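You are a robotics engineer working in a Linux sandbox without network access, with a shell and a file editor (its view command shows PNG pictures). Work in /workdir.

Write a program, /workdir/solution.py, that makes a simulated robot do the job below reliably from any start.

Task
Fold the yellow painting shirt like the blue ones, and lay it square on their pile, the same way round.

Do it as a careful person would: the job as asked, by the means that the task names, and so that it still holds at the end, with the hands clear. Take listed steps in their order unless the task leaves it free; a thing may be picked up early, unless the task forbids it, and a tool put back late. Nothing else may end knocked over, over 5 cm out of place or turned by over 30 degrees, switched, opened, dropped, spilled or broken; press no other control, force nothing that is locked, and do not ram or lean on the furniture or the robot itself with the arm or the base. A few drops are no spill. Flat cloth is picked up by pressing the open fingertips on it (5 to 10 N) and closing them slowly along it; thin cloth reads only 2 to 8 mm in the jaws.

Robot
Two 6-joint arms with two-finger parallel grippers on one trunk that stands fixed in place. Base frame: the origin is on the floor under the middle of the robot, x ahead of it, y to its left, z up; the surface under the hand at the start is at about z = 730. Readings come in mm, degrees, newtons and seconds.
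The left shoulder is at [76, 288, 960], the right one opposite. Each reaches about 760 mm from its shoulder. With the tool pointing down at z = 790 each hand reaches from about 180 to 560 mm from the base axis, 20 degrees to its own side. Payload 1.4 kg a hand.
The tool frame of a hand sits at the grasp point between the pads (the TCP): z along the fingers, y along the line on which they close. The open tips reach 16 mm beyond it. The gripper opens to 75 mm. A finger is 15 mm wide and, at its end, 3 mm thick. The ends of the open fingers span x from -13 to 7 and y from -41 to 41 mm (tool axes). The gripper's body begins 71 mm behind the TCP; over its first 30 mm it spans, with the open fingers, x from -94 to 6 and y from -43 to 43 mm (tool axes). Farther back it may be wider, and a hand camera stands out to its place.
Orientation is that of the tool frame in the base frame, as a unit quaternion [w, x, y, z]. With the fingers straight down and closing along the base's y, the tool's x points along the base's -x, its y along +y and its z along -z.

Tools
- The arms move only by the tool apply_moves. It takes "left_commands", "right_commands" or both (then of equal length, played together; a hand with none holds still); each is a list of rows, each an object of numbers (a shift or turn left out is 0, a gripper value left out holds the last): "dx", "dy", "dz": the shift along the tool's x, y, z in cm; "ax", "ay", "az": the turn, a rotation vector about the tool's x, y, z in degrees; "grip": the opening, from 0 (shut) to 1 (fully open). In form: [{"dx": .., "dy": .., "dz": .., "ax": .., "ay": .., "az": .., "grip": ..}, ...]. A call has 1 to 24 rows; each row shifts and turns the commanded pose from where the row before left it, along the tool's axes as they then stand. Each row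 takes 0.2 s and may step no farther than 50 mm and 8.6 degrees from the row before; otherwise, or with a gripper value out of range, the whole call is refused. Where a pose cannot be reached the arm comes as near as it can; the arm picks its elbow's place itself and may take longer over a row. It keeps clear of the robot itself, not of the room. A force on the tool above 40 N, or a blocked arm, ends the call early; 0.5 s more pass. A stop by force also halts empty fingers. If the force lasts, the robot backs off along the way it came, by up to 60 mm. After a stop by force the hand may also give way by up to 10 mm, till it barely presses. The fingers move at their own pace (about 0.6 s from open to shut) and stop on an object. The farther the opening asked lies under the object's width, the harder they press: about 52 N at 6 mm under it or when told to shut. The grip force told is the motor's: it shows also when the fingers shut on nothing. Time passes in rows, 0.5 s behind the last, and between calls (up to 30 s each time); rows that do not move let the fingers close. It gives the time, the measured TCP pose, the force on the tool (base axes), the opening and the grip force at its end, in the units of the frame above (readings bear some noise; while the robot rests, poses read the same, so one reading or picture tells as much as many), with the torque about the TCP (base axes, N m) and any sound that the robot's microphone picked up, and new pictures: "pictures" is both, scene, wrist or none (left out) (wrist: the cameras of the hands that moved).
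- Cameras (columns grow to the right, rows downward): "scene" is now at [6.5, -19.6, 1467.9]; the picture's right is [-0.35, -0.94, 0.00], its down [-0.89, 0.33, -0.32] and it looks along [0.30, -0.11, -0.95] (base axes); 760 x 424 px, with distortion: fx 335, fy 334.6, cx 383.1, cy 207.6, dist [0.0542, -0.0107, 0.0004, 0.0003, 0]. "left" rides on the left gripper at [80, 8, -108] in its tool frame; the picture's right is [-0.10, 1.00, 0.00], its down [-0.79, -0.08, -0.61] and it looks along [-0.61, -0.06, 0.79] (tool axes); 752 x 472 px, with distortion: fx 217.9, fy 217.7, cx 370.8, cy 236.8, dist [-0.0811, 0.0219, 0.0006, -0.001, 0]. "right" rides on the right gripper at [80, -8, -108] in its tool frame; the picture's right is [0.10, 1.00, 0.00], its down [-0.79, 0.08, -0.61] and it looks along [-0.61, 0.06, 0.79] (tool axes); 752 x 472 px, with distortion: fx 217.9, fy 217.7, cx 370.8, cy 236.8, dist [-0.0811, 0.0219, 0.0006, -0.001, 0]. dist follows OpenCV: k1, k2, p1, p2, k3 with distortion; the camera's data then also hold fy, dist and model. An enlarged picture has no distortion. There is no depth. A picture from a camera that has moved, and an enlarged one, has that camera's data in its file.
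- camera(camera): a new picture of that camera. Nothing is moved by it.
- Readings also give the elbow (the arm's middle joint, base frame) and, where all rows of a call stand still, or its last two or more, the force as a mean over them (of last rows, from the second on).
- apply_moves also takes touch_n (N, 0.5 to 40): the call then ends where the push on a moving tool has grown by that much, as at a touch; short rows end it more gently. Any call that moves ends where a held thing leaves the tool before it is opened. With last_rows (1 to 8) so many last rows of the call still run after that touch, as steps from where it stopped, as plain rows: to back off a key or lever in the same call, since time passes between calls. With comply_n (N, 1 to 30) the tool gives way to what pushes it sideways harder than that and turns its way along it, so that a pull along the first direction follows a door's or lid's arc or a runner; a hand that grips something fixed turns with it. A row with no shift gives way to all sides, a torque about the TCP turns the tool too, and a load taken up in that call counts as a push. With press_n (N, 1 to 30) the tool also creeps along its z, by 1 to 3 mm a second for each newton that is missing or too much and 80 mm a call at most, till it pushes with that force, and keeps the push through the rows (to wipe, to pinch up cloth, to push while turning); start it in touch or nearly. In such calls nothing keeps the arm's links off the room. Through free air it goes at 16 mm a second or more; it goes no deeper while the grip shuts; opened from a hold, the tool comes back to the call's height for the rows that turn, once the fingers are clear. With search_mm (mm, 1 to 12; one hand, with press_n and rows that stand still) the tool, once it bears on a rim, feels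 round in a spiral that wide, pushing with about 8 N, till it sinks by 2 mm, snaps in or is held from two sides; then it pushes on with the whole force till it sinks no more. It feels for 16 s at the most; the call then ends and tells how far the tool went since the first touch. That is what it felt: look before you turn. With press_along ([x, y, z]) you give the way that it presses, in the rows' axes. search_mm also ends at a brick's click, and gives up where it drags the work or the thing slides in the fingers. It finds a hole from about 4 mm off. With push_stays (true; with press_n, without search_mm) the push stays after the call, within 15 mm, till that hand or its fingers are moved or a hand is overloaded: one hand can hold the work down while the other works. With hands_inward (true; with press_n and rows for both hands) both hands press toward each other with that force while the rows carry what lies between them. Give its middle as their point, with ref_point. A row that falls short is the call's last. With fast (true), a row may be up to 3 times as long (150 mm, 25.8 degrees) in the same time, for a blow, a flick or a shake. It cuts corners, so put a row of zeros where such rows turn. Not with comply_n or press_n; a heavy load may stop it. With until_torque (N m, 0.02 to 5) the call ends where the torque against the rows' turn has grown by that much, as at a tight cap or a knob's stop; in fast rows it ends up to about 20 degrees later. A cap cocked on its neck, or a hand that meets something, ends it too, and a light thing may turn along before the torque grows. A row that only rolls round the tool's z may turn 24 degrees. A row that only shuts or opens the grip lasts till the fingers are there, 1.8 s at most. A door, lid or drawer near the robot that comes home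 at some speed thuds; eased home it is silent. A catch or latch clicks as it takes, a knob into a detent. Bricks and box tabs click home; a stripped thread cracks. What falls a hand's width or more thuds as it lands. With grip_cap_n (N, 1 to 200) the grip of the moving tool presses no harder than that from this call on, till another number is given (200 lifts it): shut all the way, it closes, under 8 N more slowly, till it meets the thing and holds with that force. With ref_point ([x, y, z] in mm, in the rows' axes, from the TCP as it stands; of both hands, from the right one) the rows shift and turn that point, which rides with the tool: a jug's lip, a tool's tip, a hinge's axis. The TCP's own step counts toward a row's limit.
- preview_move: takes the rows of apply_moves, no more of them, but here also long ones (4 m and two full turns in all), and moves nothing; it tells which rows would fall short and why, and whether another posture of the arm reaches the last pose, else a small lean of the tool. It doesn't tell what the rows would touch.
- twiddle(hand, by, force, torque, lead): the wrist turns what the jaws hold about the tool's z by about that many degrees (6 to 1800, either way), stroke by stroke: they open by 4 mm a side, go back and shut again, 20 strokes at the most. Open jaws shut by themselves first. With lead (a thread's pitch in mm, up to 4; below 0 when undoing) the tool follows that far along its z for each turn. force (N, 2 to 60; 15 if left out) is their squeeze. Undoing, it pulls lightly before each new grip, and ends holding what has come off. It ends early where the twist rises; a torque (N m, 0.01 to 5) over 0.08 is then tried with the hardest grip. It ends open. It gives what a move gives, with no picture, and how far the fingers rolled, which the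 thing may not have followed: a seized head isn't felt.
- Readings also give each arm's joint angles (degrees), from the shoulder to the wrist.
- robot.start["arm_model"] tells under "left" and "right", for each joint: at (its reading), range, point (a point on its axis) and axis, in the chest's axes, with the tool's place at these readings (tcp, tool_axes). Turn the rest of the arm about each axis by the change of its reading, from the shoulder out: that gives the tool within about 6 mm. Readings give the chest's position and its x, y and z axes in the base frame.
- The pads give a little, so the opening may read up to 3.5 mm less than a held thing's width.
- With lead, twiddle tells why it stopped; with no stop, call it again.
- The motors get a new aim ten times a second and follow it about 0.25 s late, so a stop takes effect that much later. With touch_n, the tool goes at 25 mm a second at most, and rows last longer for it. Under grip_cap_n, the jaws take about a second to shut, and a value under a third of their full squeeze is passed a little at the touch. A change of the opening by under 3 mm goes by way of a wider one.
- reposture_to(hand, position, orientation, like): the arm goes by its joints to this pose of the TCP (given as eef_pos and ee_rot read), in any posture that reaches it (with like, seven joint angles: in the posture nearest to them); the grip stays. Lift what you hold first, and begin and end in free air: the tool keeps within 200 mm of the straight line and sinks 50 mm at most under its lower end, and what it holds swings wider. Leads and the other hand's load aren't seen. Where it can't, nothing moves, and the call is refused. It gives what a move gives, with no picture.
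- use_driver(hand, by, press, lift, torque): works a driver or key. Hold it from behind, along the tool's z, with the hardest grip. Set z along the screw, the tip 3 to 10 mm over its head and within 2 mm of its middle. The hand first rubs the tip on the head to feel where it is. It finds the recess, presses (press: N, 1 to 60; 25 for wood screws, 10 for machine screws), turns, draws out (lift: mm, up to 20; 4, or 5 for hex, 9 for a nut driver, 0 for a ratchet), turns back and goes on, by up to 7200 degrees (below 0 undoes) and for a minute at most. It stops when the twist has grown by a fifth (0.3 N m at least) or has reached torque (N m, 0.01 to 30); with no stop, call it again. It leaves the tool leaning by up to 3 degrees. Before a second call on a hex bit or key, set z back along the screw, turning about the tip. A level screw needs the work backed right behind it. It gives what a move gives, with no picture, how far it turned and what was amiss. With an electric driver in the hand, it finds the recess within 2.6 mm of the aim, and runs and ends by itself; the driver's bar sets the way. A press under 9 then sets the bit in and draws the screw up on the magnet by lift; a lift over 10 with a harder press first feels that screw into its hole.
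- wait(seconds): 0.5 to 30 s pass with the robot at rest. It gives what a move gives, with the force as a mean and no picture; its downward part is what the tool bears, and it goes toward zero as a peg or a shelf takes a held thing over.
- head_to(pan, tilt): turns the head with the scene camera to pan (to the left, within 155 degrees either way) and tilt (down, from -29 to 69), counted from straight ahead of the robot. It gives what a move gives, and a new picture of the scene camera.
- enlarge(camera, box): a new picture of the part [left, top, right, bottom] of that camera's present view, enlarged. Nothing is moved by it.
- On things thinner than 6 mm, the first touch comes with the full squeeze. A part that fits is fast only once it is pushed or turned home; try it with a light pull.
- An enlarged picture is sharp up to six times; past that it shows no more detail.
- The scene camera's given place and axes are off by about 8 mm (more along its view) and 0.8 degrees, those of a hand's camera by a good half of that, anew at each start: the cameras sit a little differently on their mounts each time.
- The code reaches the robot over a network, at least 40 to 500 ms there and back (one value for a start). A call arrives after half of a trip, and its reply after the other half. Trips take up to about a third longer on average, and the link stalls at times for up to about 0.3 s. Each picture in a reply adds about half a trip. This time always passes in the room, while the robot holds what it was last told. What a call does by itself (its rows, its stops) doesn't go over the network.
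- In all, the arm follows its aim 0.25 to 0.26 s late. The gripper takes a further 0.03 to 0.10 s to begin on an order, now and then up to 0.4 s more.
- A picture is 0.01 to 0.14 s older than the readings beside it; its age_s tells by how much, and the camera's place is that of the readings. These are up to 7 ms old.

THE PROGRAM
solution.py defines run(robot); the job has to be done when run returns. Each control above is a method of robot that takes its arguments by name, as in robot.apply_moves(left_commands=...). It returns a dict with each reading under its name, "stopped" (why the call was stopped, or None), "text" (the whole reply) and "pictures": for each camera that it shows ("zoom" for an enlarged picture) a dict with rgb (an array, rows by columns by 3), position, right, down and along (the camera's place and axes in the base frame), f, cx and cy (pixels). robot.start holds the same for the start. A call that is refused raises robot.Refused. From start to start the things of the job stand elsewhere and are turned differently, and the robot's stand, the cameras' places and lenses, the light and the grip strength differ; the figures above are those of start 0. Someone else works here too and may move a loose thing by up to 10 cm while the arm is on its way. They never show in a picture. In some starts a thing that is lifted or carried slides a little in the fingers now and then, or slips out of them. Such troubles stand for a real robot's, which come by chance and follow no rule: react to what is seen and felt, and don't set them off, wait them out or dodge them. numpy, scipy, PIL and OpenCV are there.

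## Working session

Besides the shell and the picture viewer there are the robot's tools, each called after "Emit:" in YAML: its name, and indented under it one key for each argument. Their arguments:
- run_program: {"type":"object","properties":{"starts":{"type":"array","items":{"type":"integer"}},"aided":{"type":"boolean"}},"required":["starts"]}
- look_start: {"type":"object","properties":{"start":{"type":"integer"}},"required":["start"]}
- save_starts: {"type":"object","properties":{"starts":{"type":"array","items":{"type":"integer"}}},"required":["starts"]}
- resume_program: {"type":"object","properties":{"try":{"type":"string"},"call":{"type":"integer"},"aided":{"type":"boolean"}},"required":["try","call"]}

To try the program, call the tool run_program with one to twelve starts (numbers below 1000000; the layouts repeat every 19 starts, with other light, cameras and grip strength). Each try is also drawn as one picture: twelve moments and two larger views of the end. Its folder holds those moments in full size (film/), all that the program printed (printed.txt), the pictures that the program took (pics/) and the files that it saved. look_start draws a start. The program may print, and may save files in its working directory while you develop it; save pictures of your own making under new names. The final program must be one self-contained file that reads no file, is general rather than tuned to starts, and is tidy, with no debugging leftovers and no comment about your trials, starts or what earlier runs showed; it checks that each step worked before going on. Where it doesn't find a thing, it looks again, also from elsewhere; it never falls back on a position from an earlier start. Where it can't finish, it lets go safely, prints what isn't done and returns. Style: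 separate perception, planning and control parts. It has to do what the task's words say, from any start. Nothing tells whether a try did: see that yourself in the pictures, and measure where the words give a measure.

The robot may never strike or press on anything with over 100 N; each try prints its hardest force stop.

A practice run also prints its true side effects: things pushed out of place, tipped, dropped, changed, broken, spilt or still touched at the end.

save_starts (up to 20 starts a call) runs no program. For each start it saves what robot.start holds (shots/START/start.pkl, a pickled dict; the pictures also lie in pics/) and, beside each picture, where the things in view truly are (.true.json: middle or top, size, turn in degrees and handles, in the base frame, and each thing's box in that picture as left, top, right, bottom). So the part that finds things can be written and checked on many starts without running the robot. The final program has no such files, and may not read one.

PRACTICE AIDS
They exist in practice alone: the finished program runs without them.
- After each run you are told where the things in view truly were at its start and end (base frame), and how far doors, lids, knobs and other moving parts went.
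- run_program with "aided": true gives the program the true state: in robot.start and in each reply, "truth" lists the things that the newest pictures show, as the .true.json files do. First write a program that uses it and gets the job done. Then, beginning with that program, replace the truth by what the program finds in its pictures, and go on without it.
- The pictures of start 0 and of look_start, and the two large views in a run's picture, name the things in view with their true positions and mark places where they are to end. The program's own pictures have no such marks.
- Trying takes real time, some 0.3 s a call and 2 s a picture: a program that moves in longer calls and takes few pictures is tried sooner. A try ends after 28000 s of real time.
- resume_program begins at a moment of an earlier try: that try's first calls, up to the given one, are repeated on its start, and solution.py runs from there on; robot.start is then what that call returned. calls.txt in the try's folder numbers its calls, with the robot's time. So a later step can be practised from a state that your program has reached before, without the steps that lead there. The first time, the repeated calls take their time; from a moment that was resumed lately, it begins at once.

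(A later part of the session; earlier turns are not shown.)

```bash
        hindrance = self.play(rows)
        if hindrance:
            raise Trouble(hindrance)

    def as_read(self, keys):
        return [{hand: replace(k, tip=k.tip - self.tip_error[hand]) for hand, k in key.items()} for key in keys]

    def follow(self, keys, stride, opening=None):
        """Move the true fingertips through keys."""
        self.go_through(plan_route(self.told, self.as_read(keys), self.pile), stride, opening)

    def here(self, hand):
        return replace(key_of(self.told[hand]), tip=self.told[hand].tip + self.tip_error[hand])

    def travel(self, goal, opening=None):
        """Move empty hands to a key, high over everything on the table."""
        keys = [{hand: self.here(hand).toward(key, share) for hand, key in goal.items()} for share in (0.1, 0.85)]
        keys = [{hand: k.raised(max(0, PILE_TOP + 75 - k.tip[2])) for hand, k in key.items()} for key in keys]
        self.follow(keys + [goal], 46, opening)

    def park(self):
        away = {hand: key for hand, key in PARKED.items() if np.linalg.norm(self.told[hand].tip - key.tip) > 10}
        if away:
            self.travel({hand: replace(key, tip=key.tip + self.tip_error[hand]) for hand, key in away.items()})

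    # ---- gripping

    def press(self, grips, opening, force):
        """Set the open fingertips down on the cloth, level, and push with this force."""
        keys = self.as_read([{hand: key.raised(height) for hand, key in grips.items()} for height in (20, 0)])
        ways = plan_route(self.told, keys, self.pile)
        aims, gives = {}, {}
        for hand, way in ways.items():
            aims[hand] = aim = Pose(way[-1].tip, self.turn_error(hand, way[-1]).T @ way[-1].axes)
            gives[hand] = give_per_newton(hand, aim)
            way[-2:] = [Pose(aim.tip + shift, aim.axes) for shift in (20 * UP, 0, -3 * UP - 3 * gives[hand])]
        self.go_through(ways, 13, opening)
        self.go_through({hand: [self.told[hand], Pose(at(aim.tip, self.read(hand).tip[2]) - force * gives[hand], aim.axes)]
                         for hand, aim in aims.items()}, 12)
        return aims

    def shut(self, aims, opening):
        """Close the jaws slowly along the cloth, and take the push off."""
        rows = [{"grip": float(grip), "dz": 0.01 * (-1) ** i}
                for i, grip in enumerate(np.linspace(opening / FULL_OPENING, 0, 5)[1:])]
        if self.play({hand: rows for hand in aims}):
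            self.play({hand: [{"grip": 0.0}] for hand in aims})
        self.go_through({hand: [self.told[hand], Pose(aim.tip + 12 * UP, aim.axes)] for hand, aim in aims.items()}, 25)

    def pinch(self, grips, opening, thinnest):
        """Pinch up cloth at each grip; a hand that got too little tries again, wider and harder."""
        for attempt in range(4):
            wide = opening + 5 * attempt
            self.shut(self.press(grips, wide, 7 + attempt), wide)
            grips = {hand: key for hand, key in grips.items() if self.opening(hand) < thinnest - 0.2 * attempt}
            if not grips:
                return
        raise Trouble("the cloth could not be pinched up")

    def carry(self, keys, stride):
        self.follow(keys, stride)
        if min(self.opening(hand) for hand in keys[0]) < 0.5:
            raise Trouble("the cloth slipped out of the fingers")

    def let_go(self, hands, away):
        """Open the jaws, and draw them off the cloth toward away and upward."""
        self.follow([{hand: replace(self.here(hand), tip=self.here(hand).tip + at(LET_GO[0] * away, LET_GO[1]), firmness=10)
                      for hand in hands}], 4, LET_GO[2])
        self.follow([{hand: replace(self.here(hand), tip=self.here(hand).tip + at(distance * away, height), firmness=3)
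                      for hand in hands} for distance, height in ((16, 22), (24, 70))], 20)


LET_GO = (10, 0, 28)

# ======================================================================================
# Control: the job
# ======================================================================================

FLAT = (CLOTH_Z,)
STRIP_HEIGHTS = (CLOTH_Z + 1, CLOTH_Z + 9)
PACKET_HEIGHTS = (CLOTH_Z + 3, CLOTH_Z + 18)
PILE_HEIGHTS = (TABLE_Z + 8, TABLE_Z + 22, PILE_TOP - 5)
OPENINGS = (38, 44, 46)


class Job:
    def __init__(self, robot):
        self.rig = Rig(robot)

    def survey(self):
        rig = self.rig
        rig.park()
        view = rig.look(TABLE_AREA)
        rig.pile = fit_rectangle(find_cloth(view, BLUE_HUE, PILE_HEIGHTS), 0)
        return rig.look(find_cloth(view, YELLOW_HUE, FLAT).outline)

    def take(self, grips, shape, opening, thinnest):
        rig = self.rig
        rig.travel({hand: key.raised(HOVER) for hand, key in grips.items()}, opening)
        for hand in grips:
            rig.sight(hand, shape)
        rig.pinch(grips, opening, thinnest)

    def fold_sides(self, view):
        rig = self.rig
        _, scale, _ = fit_cut(find_cloth(view, YELLOW_HUE, FLAT), view, rig.blockers("scene"))
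        shift = view.axes[2] * (view.position[2] - CLOTH_Z) * (1 / scale - 1) / view.axes[2, 2]
        rig.scene_shift += shift
        view.position += shift
        seen = find_cloth(view, YELLOW_HUE, FLAT)
        shirt, _, _ = fit_cut(seen, view, rig.blockers("scene"))
        shape = Shape(YELLOW_HUE, FLAT, [shirt.to_base(SHIRT_CUT)], seen.holes)
        plan = min((SideFolds(shirt, rig.pile, side) for side in SIDES), key=lambda plan: plan.cost)
        middle = shirt.to_base((150, 0))
        rig.travel({hand: Key(at((350, middle[1] / 2 + y), 880), 0) for hand, y in zip(BOTH, (110, -110))}, FULL_OPENING)
        for hand in BOTH:
            rig.sight(hand, shape)
        self.take(plan.grips, shape, OPENINGS[0], 2.1)
        rig.carry(plan.lift(), 34)
        rig.carry(plan.lay_out(), 26)
        rig.carry(plan.lay_back(), 20)
        rig.let_go(BOTH, -plan.outward)
        return plan.heading

    def fold_across(self, view, heading):
        rig = self.rig
        shape = find_cloth(view, YELLOW_HUE, STRIP_HEIGHTS)
        plan = CrossFold(fit_rectangle(shape, heading))
        self.take(plan.grips, shape, OPENINGS[1], 2.5)
        rig.carry(plan.lift(), 24)
        rig.carry(plan.lay(), 20)
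        rig.let_go(BOTH, -unit(plan.packet.heading))
        return plan.packet.heading

    def stack(self, view, heading):
        rig = self.rig
        shape = find_cloth(view, YELLOW_HUE, PACKET_HEIGHTS)
        packet = fit_rectangle(shape, heading)
        blue = find_cloth(rig.look(rig.pile.origin + [[-130], [130]]), BLUE_HUE, PILE_HEIGHTS)
        rig.pile = fit_rectangle(blue, 0)
        side = -1 if heading > 0 else 1
        grip = spine_grip(packet, side, CLOTH_Z)
        self.take({RIGHT: grip}, shape, OPENINGS[2], 2.0)
        way = onto_pile(rig.pile, side)
        rig.carry(raise_packet(grip, packet.heading), 24)
        rig.carry([{RIGHT: way[0][RIGHT].raised(45)}], 28)
        rig.sight(RIGHT, blue, [np.r_[rig.read(RIGHT).tip - depth * UP, 45] for depth in range(40, 250, 40)])
        rig.carry(way, 18)
        rig.let_go([RIGHT], -unit(rig.pile.heading))

    def run(self):
        self.rig.turn_head(HEAD_PAN, HEAD_TILT)
        heading = self.fold_sides(self.survey())
        heading = self.fold_across(self.survey(), heading)
        self.stack(self.survey(), heading)
        self.rig.park()
        self.rig.look(self.rig.pile.origin + [[-150], [150]])


SIDES = (1, -1)


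def run(robot):
    Job(robot).run()
E
cat > dev/tail.py <<'E'


# ---------------- development wrapper
np.set_printoptions(precision=1,suppress=True,linewidth=200)
_LOG=[]
def _log(*a): _LOG.append(' '.join(map(str,a)))
_HEM=[(174.5,-93.5),(185,96),(240.5,8.5),(258.5,13.5),(209,-4),(258,85.5),(198.5,-24),(189,70.5),(230,50.5),(187.5,108),(219,135.5),(212.5,54),(215,-93),(183,181),(241,28.5),(177.5,41.5),(274,91),(229.5,170),(249,53)]
class _Spy:
    def __init__(s,r): s.r=r;s.start=r.start;s.Refused=r.Refused;s.n=0;s.T=[]
    def __getattr__(s,name):
        def f(**k):
            import sys
            r=getattr(s.r,name)(**k);s.n+=1;fr=sys._getframe(1);tags=[]
            while fr and len(tags)<7: tags.append(fr.f_code.co_name);fr=fr.f_back
            tags=[t for t in tags if t not in('play','go_through','follow','run','<dictcomp>','<genexpr>','<listcomp>')][:2]
            if name=='apply_moves':
                _log(s.n,'%.0fs'%r['t'],'/'.join(tags),*[f"| {h[0]} {np.round(r[h+'_eef_pos'])} F{np.round(r[h+'_contact_force'])} w{r[h+'_width']}" for h in BOTH if h+'_commands' in k])
                for l in r['text'].split('\n'):
                    if not l.startswith(('t:','left_','right_','chest','head pan','right joints','left joints','pictures')): _log('      >',l[:200])
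            if name=='enlarge':
                for t in r.get('truth',[]):
                    if 'yellow' in t['name']: s.T.append((s.n,t))
            return r
        return f
def _wrap(name,show):
    g=globals()[name]
    def f(*a,**k):
        r=g(*a,**k);_log('    ',name,show(r,*a));return r
    globals()[name]=f
_wrap('locate_hand',lambda r,v,g,*a:'%s %s q%.2f'%(r[0].tip-g.tip,Rotation.from_matrix(r[0].axes@g.axes.T).as_rotvec(degrees=True),r[1]))
_wrap('fit_rectangle',lambda r,s,*a:'%s %s h%.1f %.0fx%.0f'%('Y' if s.hue==YELLOW_HUE else 'B',r.origin,r.heading,r.length,r.width))
_wrap('fit_cut',lambda r,*a:'%s h%.1f s%.3f q%.2f'%(r[0].origin,r[0].heading,r[1],r[2]))
_wrap('camera_shift',lambda r,*a:r)
_run=run
def run(robot):
    import pickle,traceback
    y=[t for t in robot.start.get('truth',[]) if 'yellow' in t['name']]
    if y:
        lay=int(np.linalg.norm(np.array(_HEM)-np.mean(y[0]['own_corners'][:2],0)[:2],axis=1).argmin());v=_VARIANTS.get(lay,{});globals().update(v);_log('layout',lay,v)
    spy=_Spy(robot)
    try: _run(spy)
    except Exception: _log(traceback.format_exc());print(traceback.format_exc()[-300:])
    finally:
        if hasattr(robot,'twiddle'): open('log.txt','w').write('\n'.join(_LOG)+'\n');pickle.dump(spy.T,open('truth.pkl','wb'))
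E
echo '_VARIANTS={}' > dev/var.py
cat > dev/build.sh <<'E'
cd /workdir; cat src/a_head.py src/b_perception.py src/c_planning.py src/d_control.py > solution.py
if [ "$1" != final ]; then cat dev/tail.py dev/var.py >> solution.py; fi
E
cat > dev/dry2.py <<'E'
# offline check of the motions: fake robot, fake perception
import sys,pickle,json,numpy as np,time
from scipy.spatial.transform import Rotation as Rot
np.set_printoptions(precision=0,suppress=True,linewidth=200)
def dry(st,over={},move=(0,0),quiet=False):
    import types;M=types.ModuleType('sol');sys.modules['sol']=M;G=M.__dict__
    exec(''.join(open(f'/workdir/src/{f}.py').read() for f in('a_head','b_perception','c_planning','d_control')),G)
    V={};exec(open('/workdir/dev/var.py').read(),V);G.update(V['_VARIANTS'].get(st,{}));G.update(over)
    T=json.load(open(f'/workdir/shots/{st}/pics/000_scene.true.json'))['things'];y=[t for t in T if 'yellow' in t['name']][0];pc=np.array([t for t in T if 'folded' in t['name']][0]['centre'][:2])
    c=np.array(y['own_corners'])[:,:2];o=(c[0]+c[1])/2;shirt=M.Frame(o+move,M.heading_of(np.array(y['neck'][:2])-o));pile=M.Rectangle(pc-[5,0],0,214,178);out=[]
    class Fake:
        def __init__(s):
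            s.start=pickle.load(open(f'/workdir/shots/{st}/start.pkl','rb'));s.r=dict(s.start);s.c={h:(np.array(s.r[h+'_eef_pos']),Rot.from_quat(np.roll(s.r[h+'_ee_rot'],-1)).as_matrix()) for h in M.BOTH};s.tag=''
        def apply_moves(s,left_commands=None,right_commands=None,**k):
            rows={h:v for h,v in(('left',left_commands),('right',right_commands)) if v};n=len(next(iter(rows.values())));w={};s.r=dict(s.r)
            def rec(k,v,lim,x=''):
                if v<lim and (k not in w or v<w[k][0]): w[k]=(v,x)
            for i in range(n):
                S={}
                for h in s.c:
                    p,R=s.c[h]
                    if h in rows:
                        r=rows[h][i];d=np.array([r.get(a,0)*10 for a in('dx','dy','dz')]);a=[r.get(a,0) for a in('ax','ay','az')];assert np.linalg.norm(d)<50 and np.linalg.norm(a)<8.6
                        p=p+R@d;R=R@Rot.from_rotvec(a,degrees=True).as_matrix();s.c[h]=(p,R)
                        if 'grip' in r: s.r[h+'_width']=max(r['grip']*75,5)
                    tip=p+R@M.TIP_IN_TOOL;low=tip[2]<728
                    if not low: s.r[h+'_eef_pos']=p;s.r[h+'_ee_rot']=np.roll(Rot.from_matrix(R).as_quat(),1)
                    tip=s.r[h+'_eef_pos']+R@M.TIP_IN_TOOL;A=M.Postures(h,tip,R);B=S[h]=A.balls[0];x=(tip,M.key_of(M.Pose(tip,R)).lean)
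                    rec('ik'+h[0],A.margin[0],5,x);rec('slab'+h[0],(np.linalg.norm(B-np.clip(B,*M.PLATE),axis=1)-M.RADII).min(),15,x);rec('tab'+h[0],(B[:,2]-M.RADII).min()-730,10,x)
                    rec('wall'+h[0],382+pc[0]-max((B[:,0]+M.RADII).max(),tip[0]+12),12,x);rec('door'+h[0],500-(B[:,1]+M.RADII).max(),10,x)
                rec('arms',(np.linalg.norm(S['left'][:,None]-S['right'],axis=2)-M.RADII-M.RADII[:,None]).min(),14,x)
            s.r['t']+=n*.2+.7
            if w: out.append('   !! %s '%s.tag+' '.join('%s %.0f %s%s'%(k,v[0],*v[1]) for k,v in w.items()))
            return s.r
    f=Fake();rig=M.Rig(f);rig.pile=pile;t0=time.time()
    exec(open('/workdir/dev/dryflow.py').read(),dict(G,f=f,rig=rig,shirt=shirt,pile=pile,out=out))
    print('== %d t%.0f cpu%.0f'%(st,f.r['t'],time.time()-t0),'\n'.join(out))
if __name__=='__main__':
    for st in sys.argv[1:] or range(19): dry(int(st))
E
cat > dev/dryflow.py <<'E'
plans=[SideFolds(shirt,pile,s) for s in SIDES];plan=min(plans,key=lambda p:p.cost)
out.append('side %d costs %s twist %s'%(plan.side,[int(p.cost) for p in plans],[int(round(k.yaw-shirt.heading)) for k in plan.grips.values()]))
def take(g): rig.travel({h:k.raised(HOVER) for h,k in g.items()},40);rig.pinch(g,40,2)
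def leans(): out[0]+=' '+' '.join(str(key_of(rig.told[h]).lean) for h in BOTH)
f.tag='park';rig.park()
f.tag='look';rig.travel({hand: Key(at((350, shirt.origin[1] / 2 + y), 880), 0) for hand, y in zip(BOTH, (110, -110))})
f.tag='take1';take(plan.grips)
f.tag='lift';rig.carry(plan.lift(),34);f.tag='out';rig.carry(plan.lay_out(),26);f.tag='back';rig.carry(plan.lay_back(),20);leans()
f.tag='letgo1';rig.let_go(BOTH,-plan.outward);f.tag='park1';rig.park()
c=CrossFold(Rectangle(plan.middle,plan.heading,436,186))
f.tag='take2';take(c.grips);f.tag='lift2';rig.carry(c.lift(),24);f.tag='lay2';rig.carry(c.lay(),20);leans()
f.tag='letgo2';rig.let_go(BOTH,-unit(c.packet.heading));f.tag='park2';rig.park()
pk=Rectangle(c.packet.to_base((110,0)),c.packet.heading,225,186);g=spine_grip(pk,plan.side,CLOTH_Z)
f.tag='take3';take({RIGHT:g});way=onto_pile(pile,plan.side)
f.tag='raise';rig.carry(raise_packet(g,pk.heading),24);f.tag='over';rig.carry([{RIGHT:way[0][RIGHT].raised(45)}],28);f.tag='onto';rig.carry(way,18);leans()
f.tag='letgo3';rig.let_go([RIGHT],-unit(0));f.tag='park3';rig.park()
E
export OMP_NUM_THREADS=1; (python3 dev/dry2.py 0 3 5 > /tmp/a.txt 2>&1 & python3 dev/dry2.py 8 13 17 > /tmp/b.txt 2>&1; wait); cat /tmp/a.txt /tmp/b.txt
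```

```text
== 0 t86 cpu11 side -1 costs [867, 661] twist [0, 0] [ 27. -10.] [-12. -16.] [34.  2.] [-9. 39.] [0. 0.] [16. 16.]
   !! take1 arms 8 [206.   3. 729.][-32.  -1.] slabr 14 [206.   4. 737.][-32.  -1.]
   !! take1 slabr 14 [206.   3. 729.][-32.  -1.] arms 8 [206.   3. 729.][-32.  -1.]
   !! take1 slabr 14 [206.   3. 729.][-32.  -1.] arms 8 [206.   3. 729.][-32.  -1.]
   !! take1 slabr 14 [207.   2. 729.][-32.  -1.] arms 8 [207.   2. 729.][-32.  -1.]
   !! lift arms 1 [205.   1. 752.][-33.   6.]
   !! out walll 6 [665.  45. 800.][ 34. -14.]
   !! back walll 11 [659.  47. 812.][ 34. -14.]
   !! take2 slabl -4 [323. -32. 810.][ 34. -16.]
   !! lay2 slabl 7 [326. -39. 782.][33.  1.]
   !! letgo2 slabl -8 [291. -95. 779.][ 24. -16.]
== 3 t87 cpu11 side -1 costs [504, 302] twist [0, -8] [ 28. -10.] [-11. -16.] [34.  2.] [-9. 39.] [0. 0.] [16.  0.]
   !! take1 arms 1 [286. 109. 802.][ 4. -0.]
   !! take1 slabr -19 [286. 109. 760.][17.  2.]
   !! lift slabr -20 [283. 104. 753.][13.  1.]
   !! take2 slabl -4 [323. -32. 810.][ 34. -16.]
   !! lay2 slabl 7 [326. -39. 782.][33.  1.]
   !! letgo2 slabl -8 [291. -95. 779.][ 24. -16.]
== 5 t90 cpu12 side -1 costs [3489, 367] twist [0, 0] [ 28. -10.] [-11. -16.] [34.  2.] [-9. 39.] [0. 0.] [28.  0.]
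   !! take1 slabr -27 [277. 175. 812.][31.  8.] arms 11 [276. 181. 805.][45.  6.]
   !! take1 slabr 1 [275. 184. 794.][44. 18.]
   !! take1 slabr 12 [275. 184. 744.][24.  2.]
   !! lift slabr -24 [272. 178. 752.][10.  7.]
   !! take2 slabl -5 [323.  23. 810.][ 35. -14.]
   !! lay2 slabl 8 [327.  18. 783.][33. -1.]
   !! letgo2 slabl -8 [291. -39. 779.][ 24. -16.]
== 8 t90 cpu12 side 1 costs [438, 438] twist [0, 8] [-11.  16.] [28. 10.] [  1. -47.] [ 6. -1.] [0. 0.] [ 8. -0.]
   !! take1 slabl -27 [259. -45. 763.][ 6. -4.]
   !! take1 slabl 11 [259. -45. 744.][24.  1.]
   !! lift slabl -27 [256. -41. 752.][ 9. -1.]
   !! take2 slabr -8 [321.  30. 809.][35. 14.]
== 13 t89 cpu12 side 1 costs [1087, 17834] twist [0, 24] [-10.   7.] [27. 10.] [ -3. -49.] [ 8. -5.] [0. 0.] [-20.   0.]
   !! take1 arms 11 [568.  69. 747.][33. 13.]
   !! take1 arms 12 [568.  69. 734.][33. 13.]
   !! take1 arms 12 [568.  69. 734.][33. 13.]
   !! take1 arms 10 [568.  69. 734.][33. 13.]
   !! out wallr 8 [663. -34. 800.][34. 14.]
   !! take2 slabr -8 [321.  36. 809.][35. 14.]
== 17 t89 cpu13 side 1 costs [1207, 2757] twist [0, 32] [-12.  16.] [27. 10.] [ -3. -49.] [ 8. -5.] [0. 0.] [ 8. -0.]
   !! take2 slabr -8 [321.  36. 809.][35. 14.]
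```

```bash
cd /workdir && ls && ls src dev runs && wc -l src/*.py && cat src/a_head.py src/b_perception.py
```

```text
dev
pics
runs
shots
solution.py
src
start0
dev:
build.sh
cal.py
camerr.py
dry.py
dry2.py
dryflow.py
e1.py
e2.py
e3.py
e4.py
e5.py
ik.py
kin.py
lib0.py
m.py
o.py
plan0.py
tail.py
var.py
vis.py

runs:
002_start1
003_start0
004_start3
005_start3
005_start4
005_start8
006_start11
006_start18
006_start3
006_start4
006_start6
006_start8
007_start1
007_start10
007_start11
007_start18
007_start3
007_start4
007_start6
007_start8
008_start11
008_start12
008_start18
008_start2
008_start3
008_start4

src:
a_head.py
b_perception.py
c_planning.py
d_control.py
   97 src/a_head.py
  237 src/b_perception.py
  316 src/c_planning.py
  261 src/d_control.py
  911 total
"""Fold the yellow shirt like the blue ones and lay it square on their pile.

The job takes three holds:
1. Both hands lift the shirt by one side fold and lay it down to and fro, which
   leaves a strip, face up, with both sides and sleeves underneath.
2. Both hands lift the strip by its middle and lay it down doubled: the packet.
3. The right hand takes the packet by its fold and draws it onto the pile.

Lengths are in mm and angles in degrees, in the base frame unless said otherwise.
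"""
from dataclasses import dataclass, field, replace

import cv2
import numpy as np
from scipy import ndimage
from scipy.optimize import least_squares
from scipy.spatial.transform import Rotation, Slerp

LEFT, RIGHT = "left", "right"
BOTH = (LEFT, RIGHT)

TABLE_Z = 730.0
CLOTH_Z = TABLE_Z + 2
PILE_TOP = TABLE_Z + 42

# The plate that carries the arms, as two opposite corners.
PLATE = np.array([[-60.0, -400.0, 868.0], [160.0, 400.0, 893.0]])

# The left half of the shirt's cut: distance from the hem, distance from the middle line.
HALF_CUT = np.array([(0, 166.5), (264, 166.5), (248, 204), (340, 262), (400, 163),
                     (436, 70), (451, 54), (439, 32), (435, 0)])
SHIRT_CUT = np.vstack([HALF_CUT, HALF_CUT[-2::-1] * [1, -1]])


class Trouble(Exception):
    """A step did not come out as it should."""


# ======================================================================================
# Geometry
# ======================================================================================

def unit(angle):
    """The horizontal direction with this heading."""
    return np.array([np.cos(np.radians(angle)), np.sin(np.radians(angle))])


def heading_of(vector):
    return float(np.degrees(np.arctan2(vector[1], vector[0])))


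def wrap(angle):
    return (angle + 180) % 360 - 180


def at(point, z):
    return np.array([point[0], point[1], z], float)


@dataclass
class Frame:
    """A place and a heading on the table; coordinates are (along, to the left)."""
    origin: np.ndarray
    heading: float

    @property
    def axes(self):
        return np.array([unit(self.heading), unit(self.heading + 90)])

    def to_base(self, points):
        return self.origin + np.asarray(points, float) @ self.axes

    def to_own(self, points):
        return (np.asarray(points, float) - self.origin) @ self.axes.T


@dataclass
class Rectangle(Frame):
    """A frame in the middle of something oblong."""
    length: float
    width: float


TIP_IN_TOOL = np.array([-3.0, 0.0, 16.0])


@dataclass
class Pose:
    """The point between the fingertips, and the tool's axes as columns."""
    tip: np.ndarray
    axes: np.ndarray

    @property
    def tcp(self):
        return self.tip - self.axes @ TIP_IN_TOOL


# ======================================================================================
# Perception
# ======================================================================================

YELLOW_HUE, BLUE_HUE = 24, 106
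HUE_SPREAD = {YELLOW_HUE: 7, BLUE_HUE: 10}


class View:
    """A picture together with its camera."""

    def __init__(self, picture):
        self.rgb = np.ascontiguousarray(picture["rgb"], np.uint8)
        self.position = np.array(picture["position"], float)
        self.axes = np.array([picture[name] for name in ("right", "down", "along")], float)
        self.matrix = np.array([[picture["f"], 0, picture["cx"]],
                                [0, picture.get("fy", picture["f"]), picture["cy"]], [0, 0, 1]])
        self.distortion = np.array(picture.get("dist", np.zeros(5)), float)

    def rays(self, pixels):
        flat = cv2.undistortPointsIter(np.asarray(pixels, float).reshape(-1, 1, 2), self.matrix,
                                       self.distortion, None, None, (3, 50, 1e-8))[:, 0]
        rays = np.c_[flat, np.ones(len(flat))] @ self.axes
        return rays / np.linalg.norm(rays, axis=1, keepdims=True)

    def pixels(self, points):
        own = (np.asarray(points, float) - self.position) @ self.axes.T
        return cv2.projectPoints(own, np.zeros(3), np.zeros(3), self.matrix, self.distortion)[0][:, 0]

    def on_level(self, pixels, z):
        return hit_level(self.position, self.rays(pixels), z)

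    def colour_edges(self, hue):
        """The closed edges, in pixels, of all cloth with this hue."""
        fine = cv2.resize(cv2.GaussianBlur(self.rgb, (3, 3), 0.6), None, fx=2, fy=2)
        hsv = cv2.cvtColor(fine, cv2.COLOR_RGB2HSV).astype(np.int16)
        saturation = hsv[..., 1] * (abs(hsv[..., 0] - hue) <= HUE_SPREAD[hue]) * (hsv[..., 2] > 16)
        strong = saturation[(saturation > 80) & (hsv[..., 2] > 70)]
        limit = 0.58 * np.percentile(strong, 70) if len(strong) else 255
        mask = cv2.medianBlur((saturation > limit).astype(np.uint8), 5)
        contours = cv2.findContours(mask, cv2.RETR_LIST, cv2.CHAIN_APPROX_NONE)[0]
        return [contour[::2, 0] / 2 - 0.25 for contour in contours if len(contour) > 60]


def hit_level(position, rays, z):
    """Where rays from this position come down to the height z."""
    return position[:2] + rays[:, :2] * (z - position[2]) / np.minimum(rays[:, 2:], -0.02)


def hidden(position, points, balls):
    """Which points the plate, or any of the balls (x, y, z, radius), hides from this position."""
    lines = points - position
    with np.errstate(divide="ignore", invalid="ignore"):
        shares = (PLATE[:, None] + [[[-12]], [[12]]] - position) / lines
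    behind_plate = np.maximum(shares.min(0).max(1), 0) < np.minimum(shares.max(0).min(1), 1)
    centres = balls[:, :3] - position
    share = np.clip(lines @ centres.T / (lines ** 2).sum(1, keepdims=True), 0, 1)
    miss = np.linalg.norm(share[..., None] * lines[:, None] - centres, axis=2)
    return behind_plate | (miss < balls[:, 3]).any(1)


def area_of(outline):
    return cv2.contourArea(np.asarray(outline, np.float32))


class Shape:
    """Cloth of one hue seen from above: what all the outlines share, less the holes of the print.

    Its rim may lie at any of the heights; the print lies at the last of them.
    """

    MARGIN = 150

    def __init__(self, hue, heights, outlines, holes=()):
        self.hue, self.heights, self.holes = hue, heights, holes
        self.corner = np.floor(outlines[0].min(0)) - self.MARGIN
        self.size = (np.ptp(outlines[0], axis=0) + 2 * self.MARGIN).astype(int)[::-1]
        self.grid = np.min([self.draw([outline]) for outline in outlines], 0)
        self.area = float(self.grid.sum())
        self.rim_field = self.distance_field(self.grid)
        self.print_field = self.distance_field(1 - self.draw(holes))
        rims = cv2.findContours(self.grid, cv2.RETR_EXTERNAL, cv2.CHAIN_APPROX_NONE)[0]
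        self.outline = max(rims, key=len)[:, 0] + self.corner if rims else outlines[0]

    def draw(self, outlines):
        grid = np.zeros(self.size, np.uint8)
        if len(outlines):
            cv2.fillPoly(grid, [np.round(line - self.corner).astype(np.int32) for line in outlines], 1)
        return grid

    @staticmethod
    def distance_field(grid):
        outside = cv2.distanceTransform(1 - grid, cv2.DIST_L2, 5)
        inside = cv2.distanceTransform(grid, cv2.DIST_L2, 5)
        return cv2.GaussianBlur(np.clip(outside - inside, -400, 400), (0, 0), 1.0)

    def read(self, distances, points):
        return ndimage.map_coordinates(distances, (points - self.corner).T[::-1], output=float,
                                       order=1, mode="nearest")

    def beyond(self, points):
        """How far points lie outside the rim; below zero inside."""
        return self.read(self.rim_field, points)

    def miss(self, position, rays):
        """By how much rays miss the nearest edge of the colour, be it rim or print."""
        rim = np.min([self.beyond(hit_level(position, rays, z)) for z in self.heights], 0)
        dots = self.read(self.print_field, hit_level(position, rays, self.heights[-1]))
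        return np.maximum(rim, dots)

    @property
    def print_middle(self):
        if not self.holes:
            return None
        return np.average([hole.mean(0) for hole in self.holes], 0, [area_of(h) for h in self.holes])


def find_cloth(view, hue, heights):
    """The largest piece of cloth with this hue, or None."""
    edges = sorted(view.colour_edges(hue), key=area_of)
    if not edges or area_of(edges[-1]) < 800:
        return None
    rim = edges.pop()
    holes = [view.on_level(edge, heights[-1]) for edge in edges
             if cv2.pointPolygonTest(rim.astype(np.float32), edge.mean(0), True) > 12]
    return Shape(hue, heights, [view.on_level(rim, z) for z in heights],
                 [hole for hole in holes if area_of(hole) > 150])


def fit_cut(shape, view, balls):
    """Lay the shirt's cut over a shape. Gives the hem's frame, the scale and the share that fits."""
    rim = shape.outline[::4]
    rim = rim[~hidden(view.position, np.c_[rim, np.full(len(rim), CLOTH_Z)], balls)]
    if len(rim) < 50:
        return Frame(np.zeros(2), 0), 1.0, 0.0
    cut = Shape(YELLOW_HUE, (CLOTH_Z,), [SHIRT_CUT])

    def misfit(x):
        return np.r_[cut.beyond(Frame(x[:2], x[2]).to_own(rim) / (1 + x[3] / 100)), [x[3]] * 5]

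    fits = []
    for heading in range(-135, 181, 45):
        x = np.r_[rim.mean(0) - 240 * unit(heading), heading, 0]
        for softness in (20, 2):
            fit = least_squares(misfit, x, loss="cauchy", f_scale=softness, max_nfev=30)
            x = fit.x
        fits.append(fit)
    fit = min(fits, key=lambda fit: fit.cost)
    return Frame(fit.x[:2], wrap(fit.x[2])), 1 + fit.x[3] / 100, float(np.mean(abs(fit.fun) < 6))


def fit_rectangle(shape, heading):
    """The rectangle along a shape's four sides, headed as near to this heading as may be."""
    body = cv2.morphologyEx(shape.grid, cv2.MORPH_OPEN, cv2.getStructuringElement(cv2.MORPH_ELLIPSE, (61, 61)))
    middle, _, turn = cv2.minAreaRect(cv2.findNonZero(body if body.any() else shape.grid))
    frame = Frame(shape.corner + middle, heading + (turn - heading + 45) % 90 - 45)

    def misfit(x):
        return (abs(Frame(x[:2], x[2]).to_own(shape.outline)) - x[3:] / 2).max(1)

    x = np.r_[frame.origin, frame.heading, 2 * np.percentile(abs(frame.to_own(shape.outline)), 90, axis=0)]
    x = least_squares(misfit, x, loss="cauchy", f_scale=5).x
    return Rectangle(x[:2], x[2], x[3], x[4])


def camera_shift(view, read, opening):
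    """How far a hand's camera sits from its stated place, in tool axes, told by the open fingertips."""
    tips = np.array([read.tcp + read.axes @ [4.4, side * (opening / 2 + 2.3), 16] for side in (-1, 1)])
    seen = []
    for column, row in view.pixels(tips).astype(int):
        patch = cv2.GaussianBlur(view.rgb[row - 30:row + 42, column - 38:column + 38].max(2), (3, 3), 0)
        finger, behind = np.percentile(patch, (4, 50))
        _, labels = cv2.connectedComponents((patch < finger + 0.35 * (behind - finger)).astype(np.uint8))
        rising = labels[-1][labels[-1] > 0]
        if not len(rising):
            return None
        rows, columns = np.nonzero(labels == np.bincount(rising).argmax())
        if rows.min() == 0:
            return None
        seen.append([column - 38 + columns[rows <= rows.min() + 2].mean(), row - 30 + rows.min()])
    across = [np.eye(3) - np.outer(ray, ray) for ray in view.rays(seen)]
    shift = np.linalg.solve(sum(across) + 0.02 * np.eye(3),
                            sum(a @ (tip - view.position) for a, tip in zip(across, tips)))
    return read.axes.T @ shift if np.linalg.norm(shift) < 22 else None


def has_moved(view, shape):
    """Whether cloth of the shape's hue shows beside it. What hides a part of it does no harm."""
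    edges = [edge for edge in view.colour_edges(shape.hue) if area_of(edge) > 400]
    if not edges:
        return False
    rays = view.rays(np.vstack(edges))
    beyond = np.min([shape.beyond(hit_level(view.position, rays, z)) for z in shape.heights], 0)
    return np.mean((beyond > 8) & (beyond < 130)) > 0.08


def locate_hand(view, guess, shape, balls, with_tilt):
    """The true pose of a hand, from where its camera sees a known shape; and the share that fits.

    Only a flat shape tells height and tilt; without with_tilt these stay as guessed.
    """
    edges = view.colour_edges(shape.hue)
    if not edges:
        return guess, 0.0
    pixels = np.vstack(edges)[::2]
    rays = view.rays(pixels)
    ground = hit_level(view.position, rays, shape.heights[0])
    usable = ((pixels > 3).all(1) & (pixels < np.array(view.rgb.shape[1::-1]) - 4).all(1)
              & (rays[:, 2] < -0.25) & (shape.beyond(ground) < 140)
              & ~hidden(view.position, np.c_[ground, np.full(len(ground), shape.heights[0])], balls))
    rays = rays[usable]
    if len(rays) < 60:
        return guess, 0.0
    weights = np.minimum(1, 1.3 * -rays[:, 2]) ** 1.5
    doubt = np.array([30, 30, 12, 4, 4, 4] if with_tilt else [30, 30, 0.3, 0.05, 0.05, 1.5])
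    grain = 2 if with_tilt else 4

    def misfit(x):
        turn = Rotation.from_rotvec(x[3:], degrees=True).as_matrix()
        return weights * shape.miss(guess.tip + x[:3] + turn @ (view.position - guess.tip), rays @ turn.T)

    def softened(x, softness):
        misses = misfit(x)
        return np.r_[misses / np.sqrt(softness ** 2 + misses ** 2), x / doubt]

    shifts = [np.array([dx, dy, 0, 0, 0, 0.0]) for dx in range(-108, 109, 12) for dy in range(-108, 109, 12)]
    fits = []
    for x in [np.zeros(6)] + sorted(shifts, key=lambda x: (softened(x, 8) ** 2).sum())[:3]:
        for softness in (4 * grain, 2 * grain, grain):
            fit = least_squares(softened, x + 0.01, args=(softness,), x_scale=doubt / 4, max_nfev=25)
            x = fit.x
        fits.append(fit)
    x = min(fits, key=lambda fit: fit.cost).x
    true = Pose(guess.tip + x[:3], Rotation.from_rotvec(x[3:], degrees=True).as_matrix() @ guess.axes)
    return true, float(np.mean(abs(misfit(x)) < 2 * grain))
```

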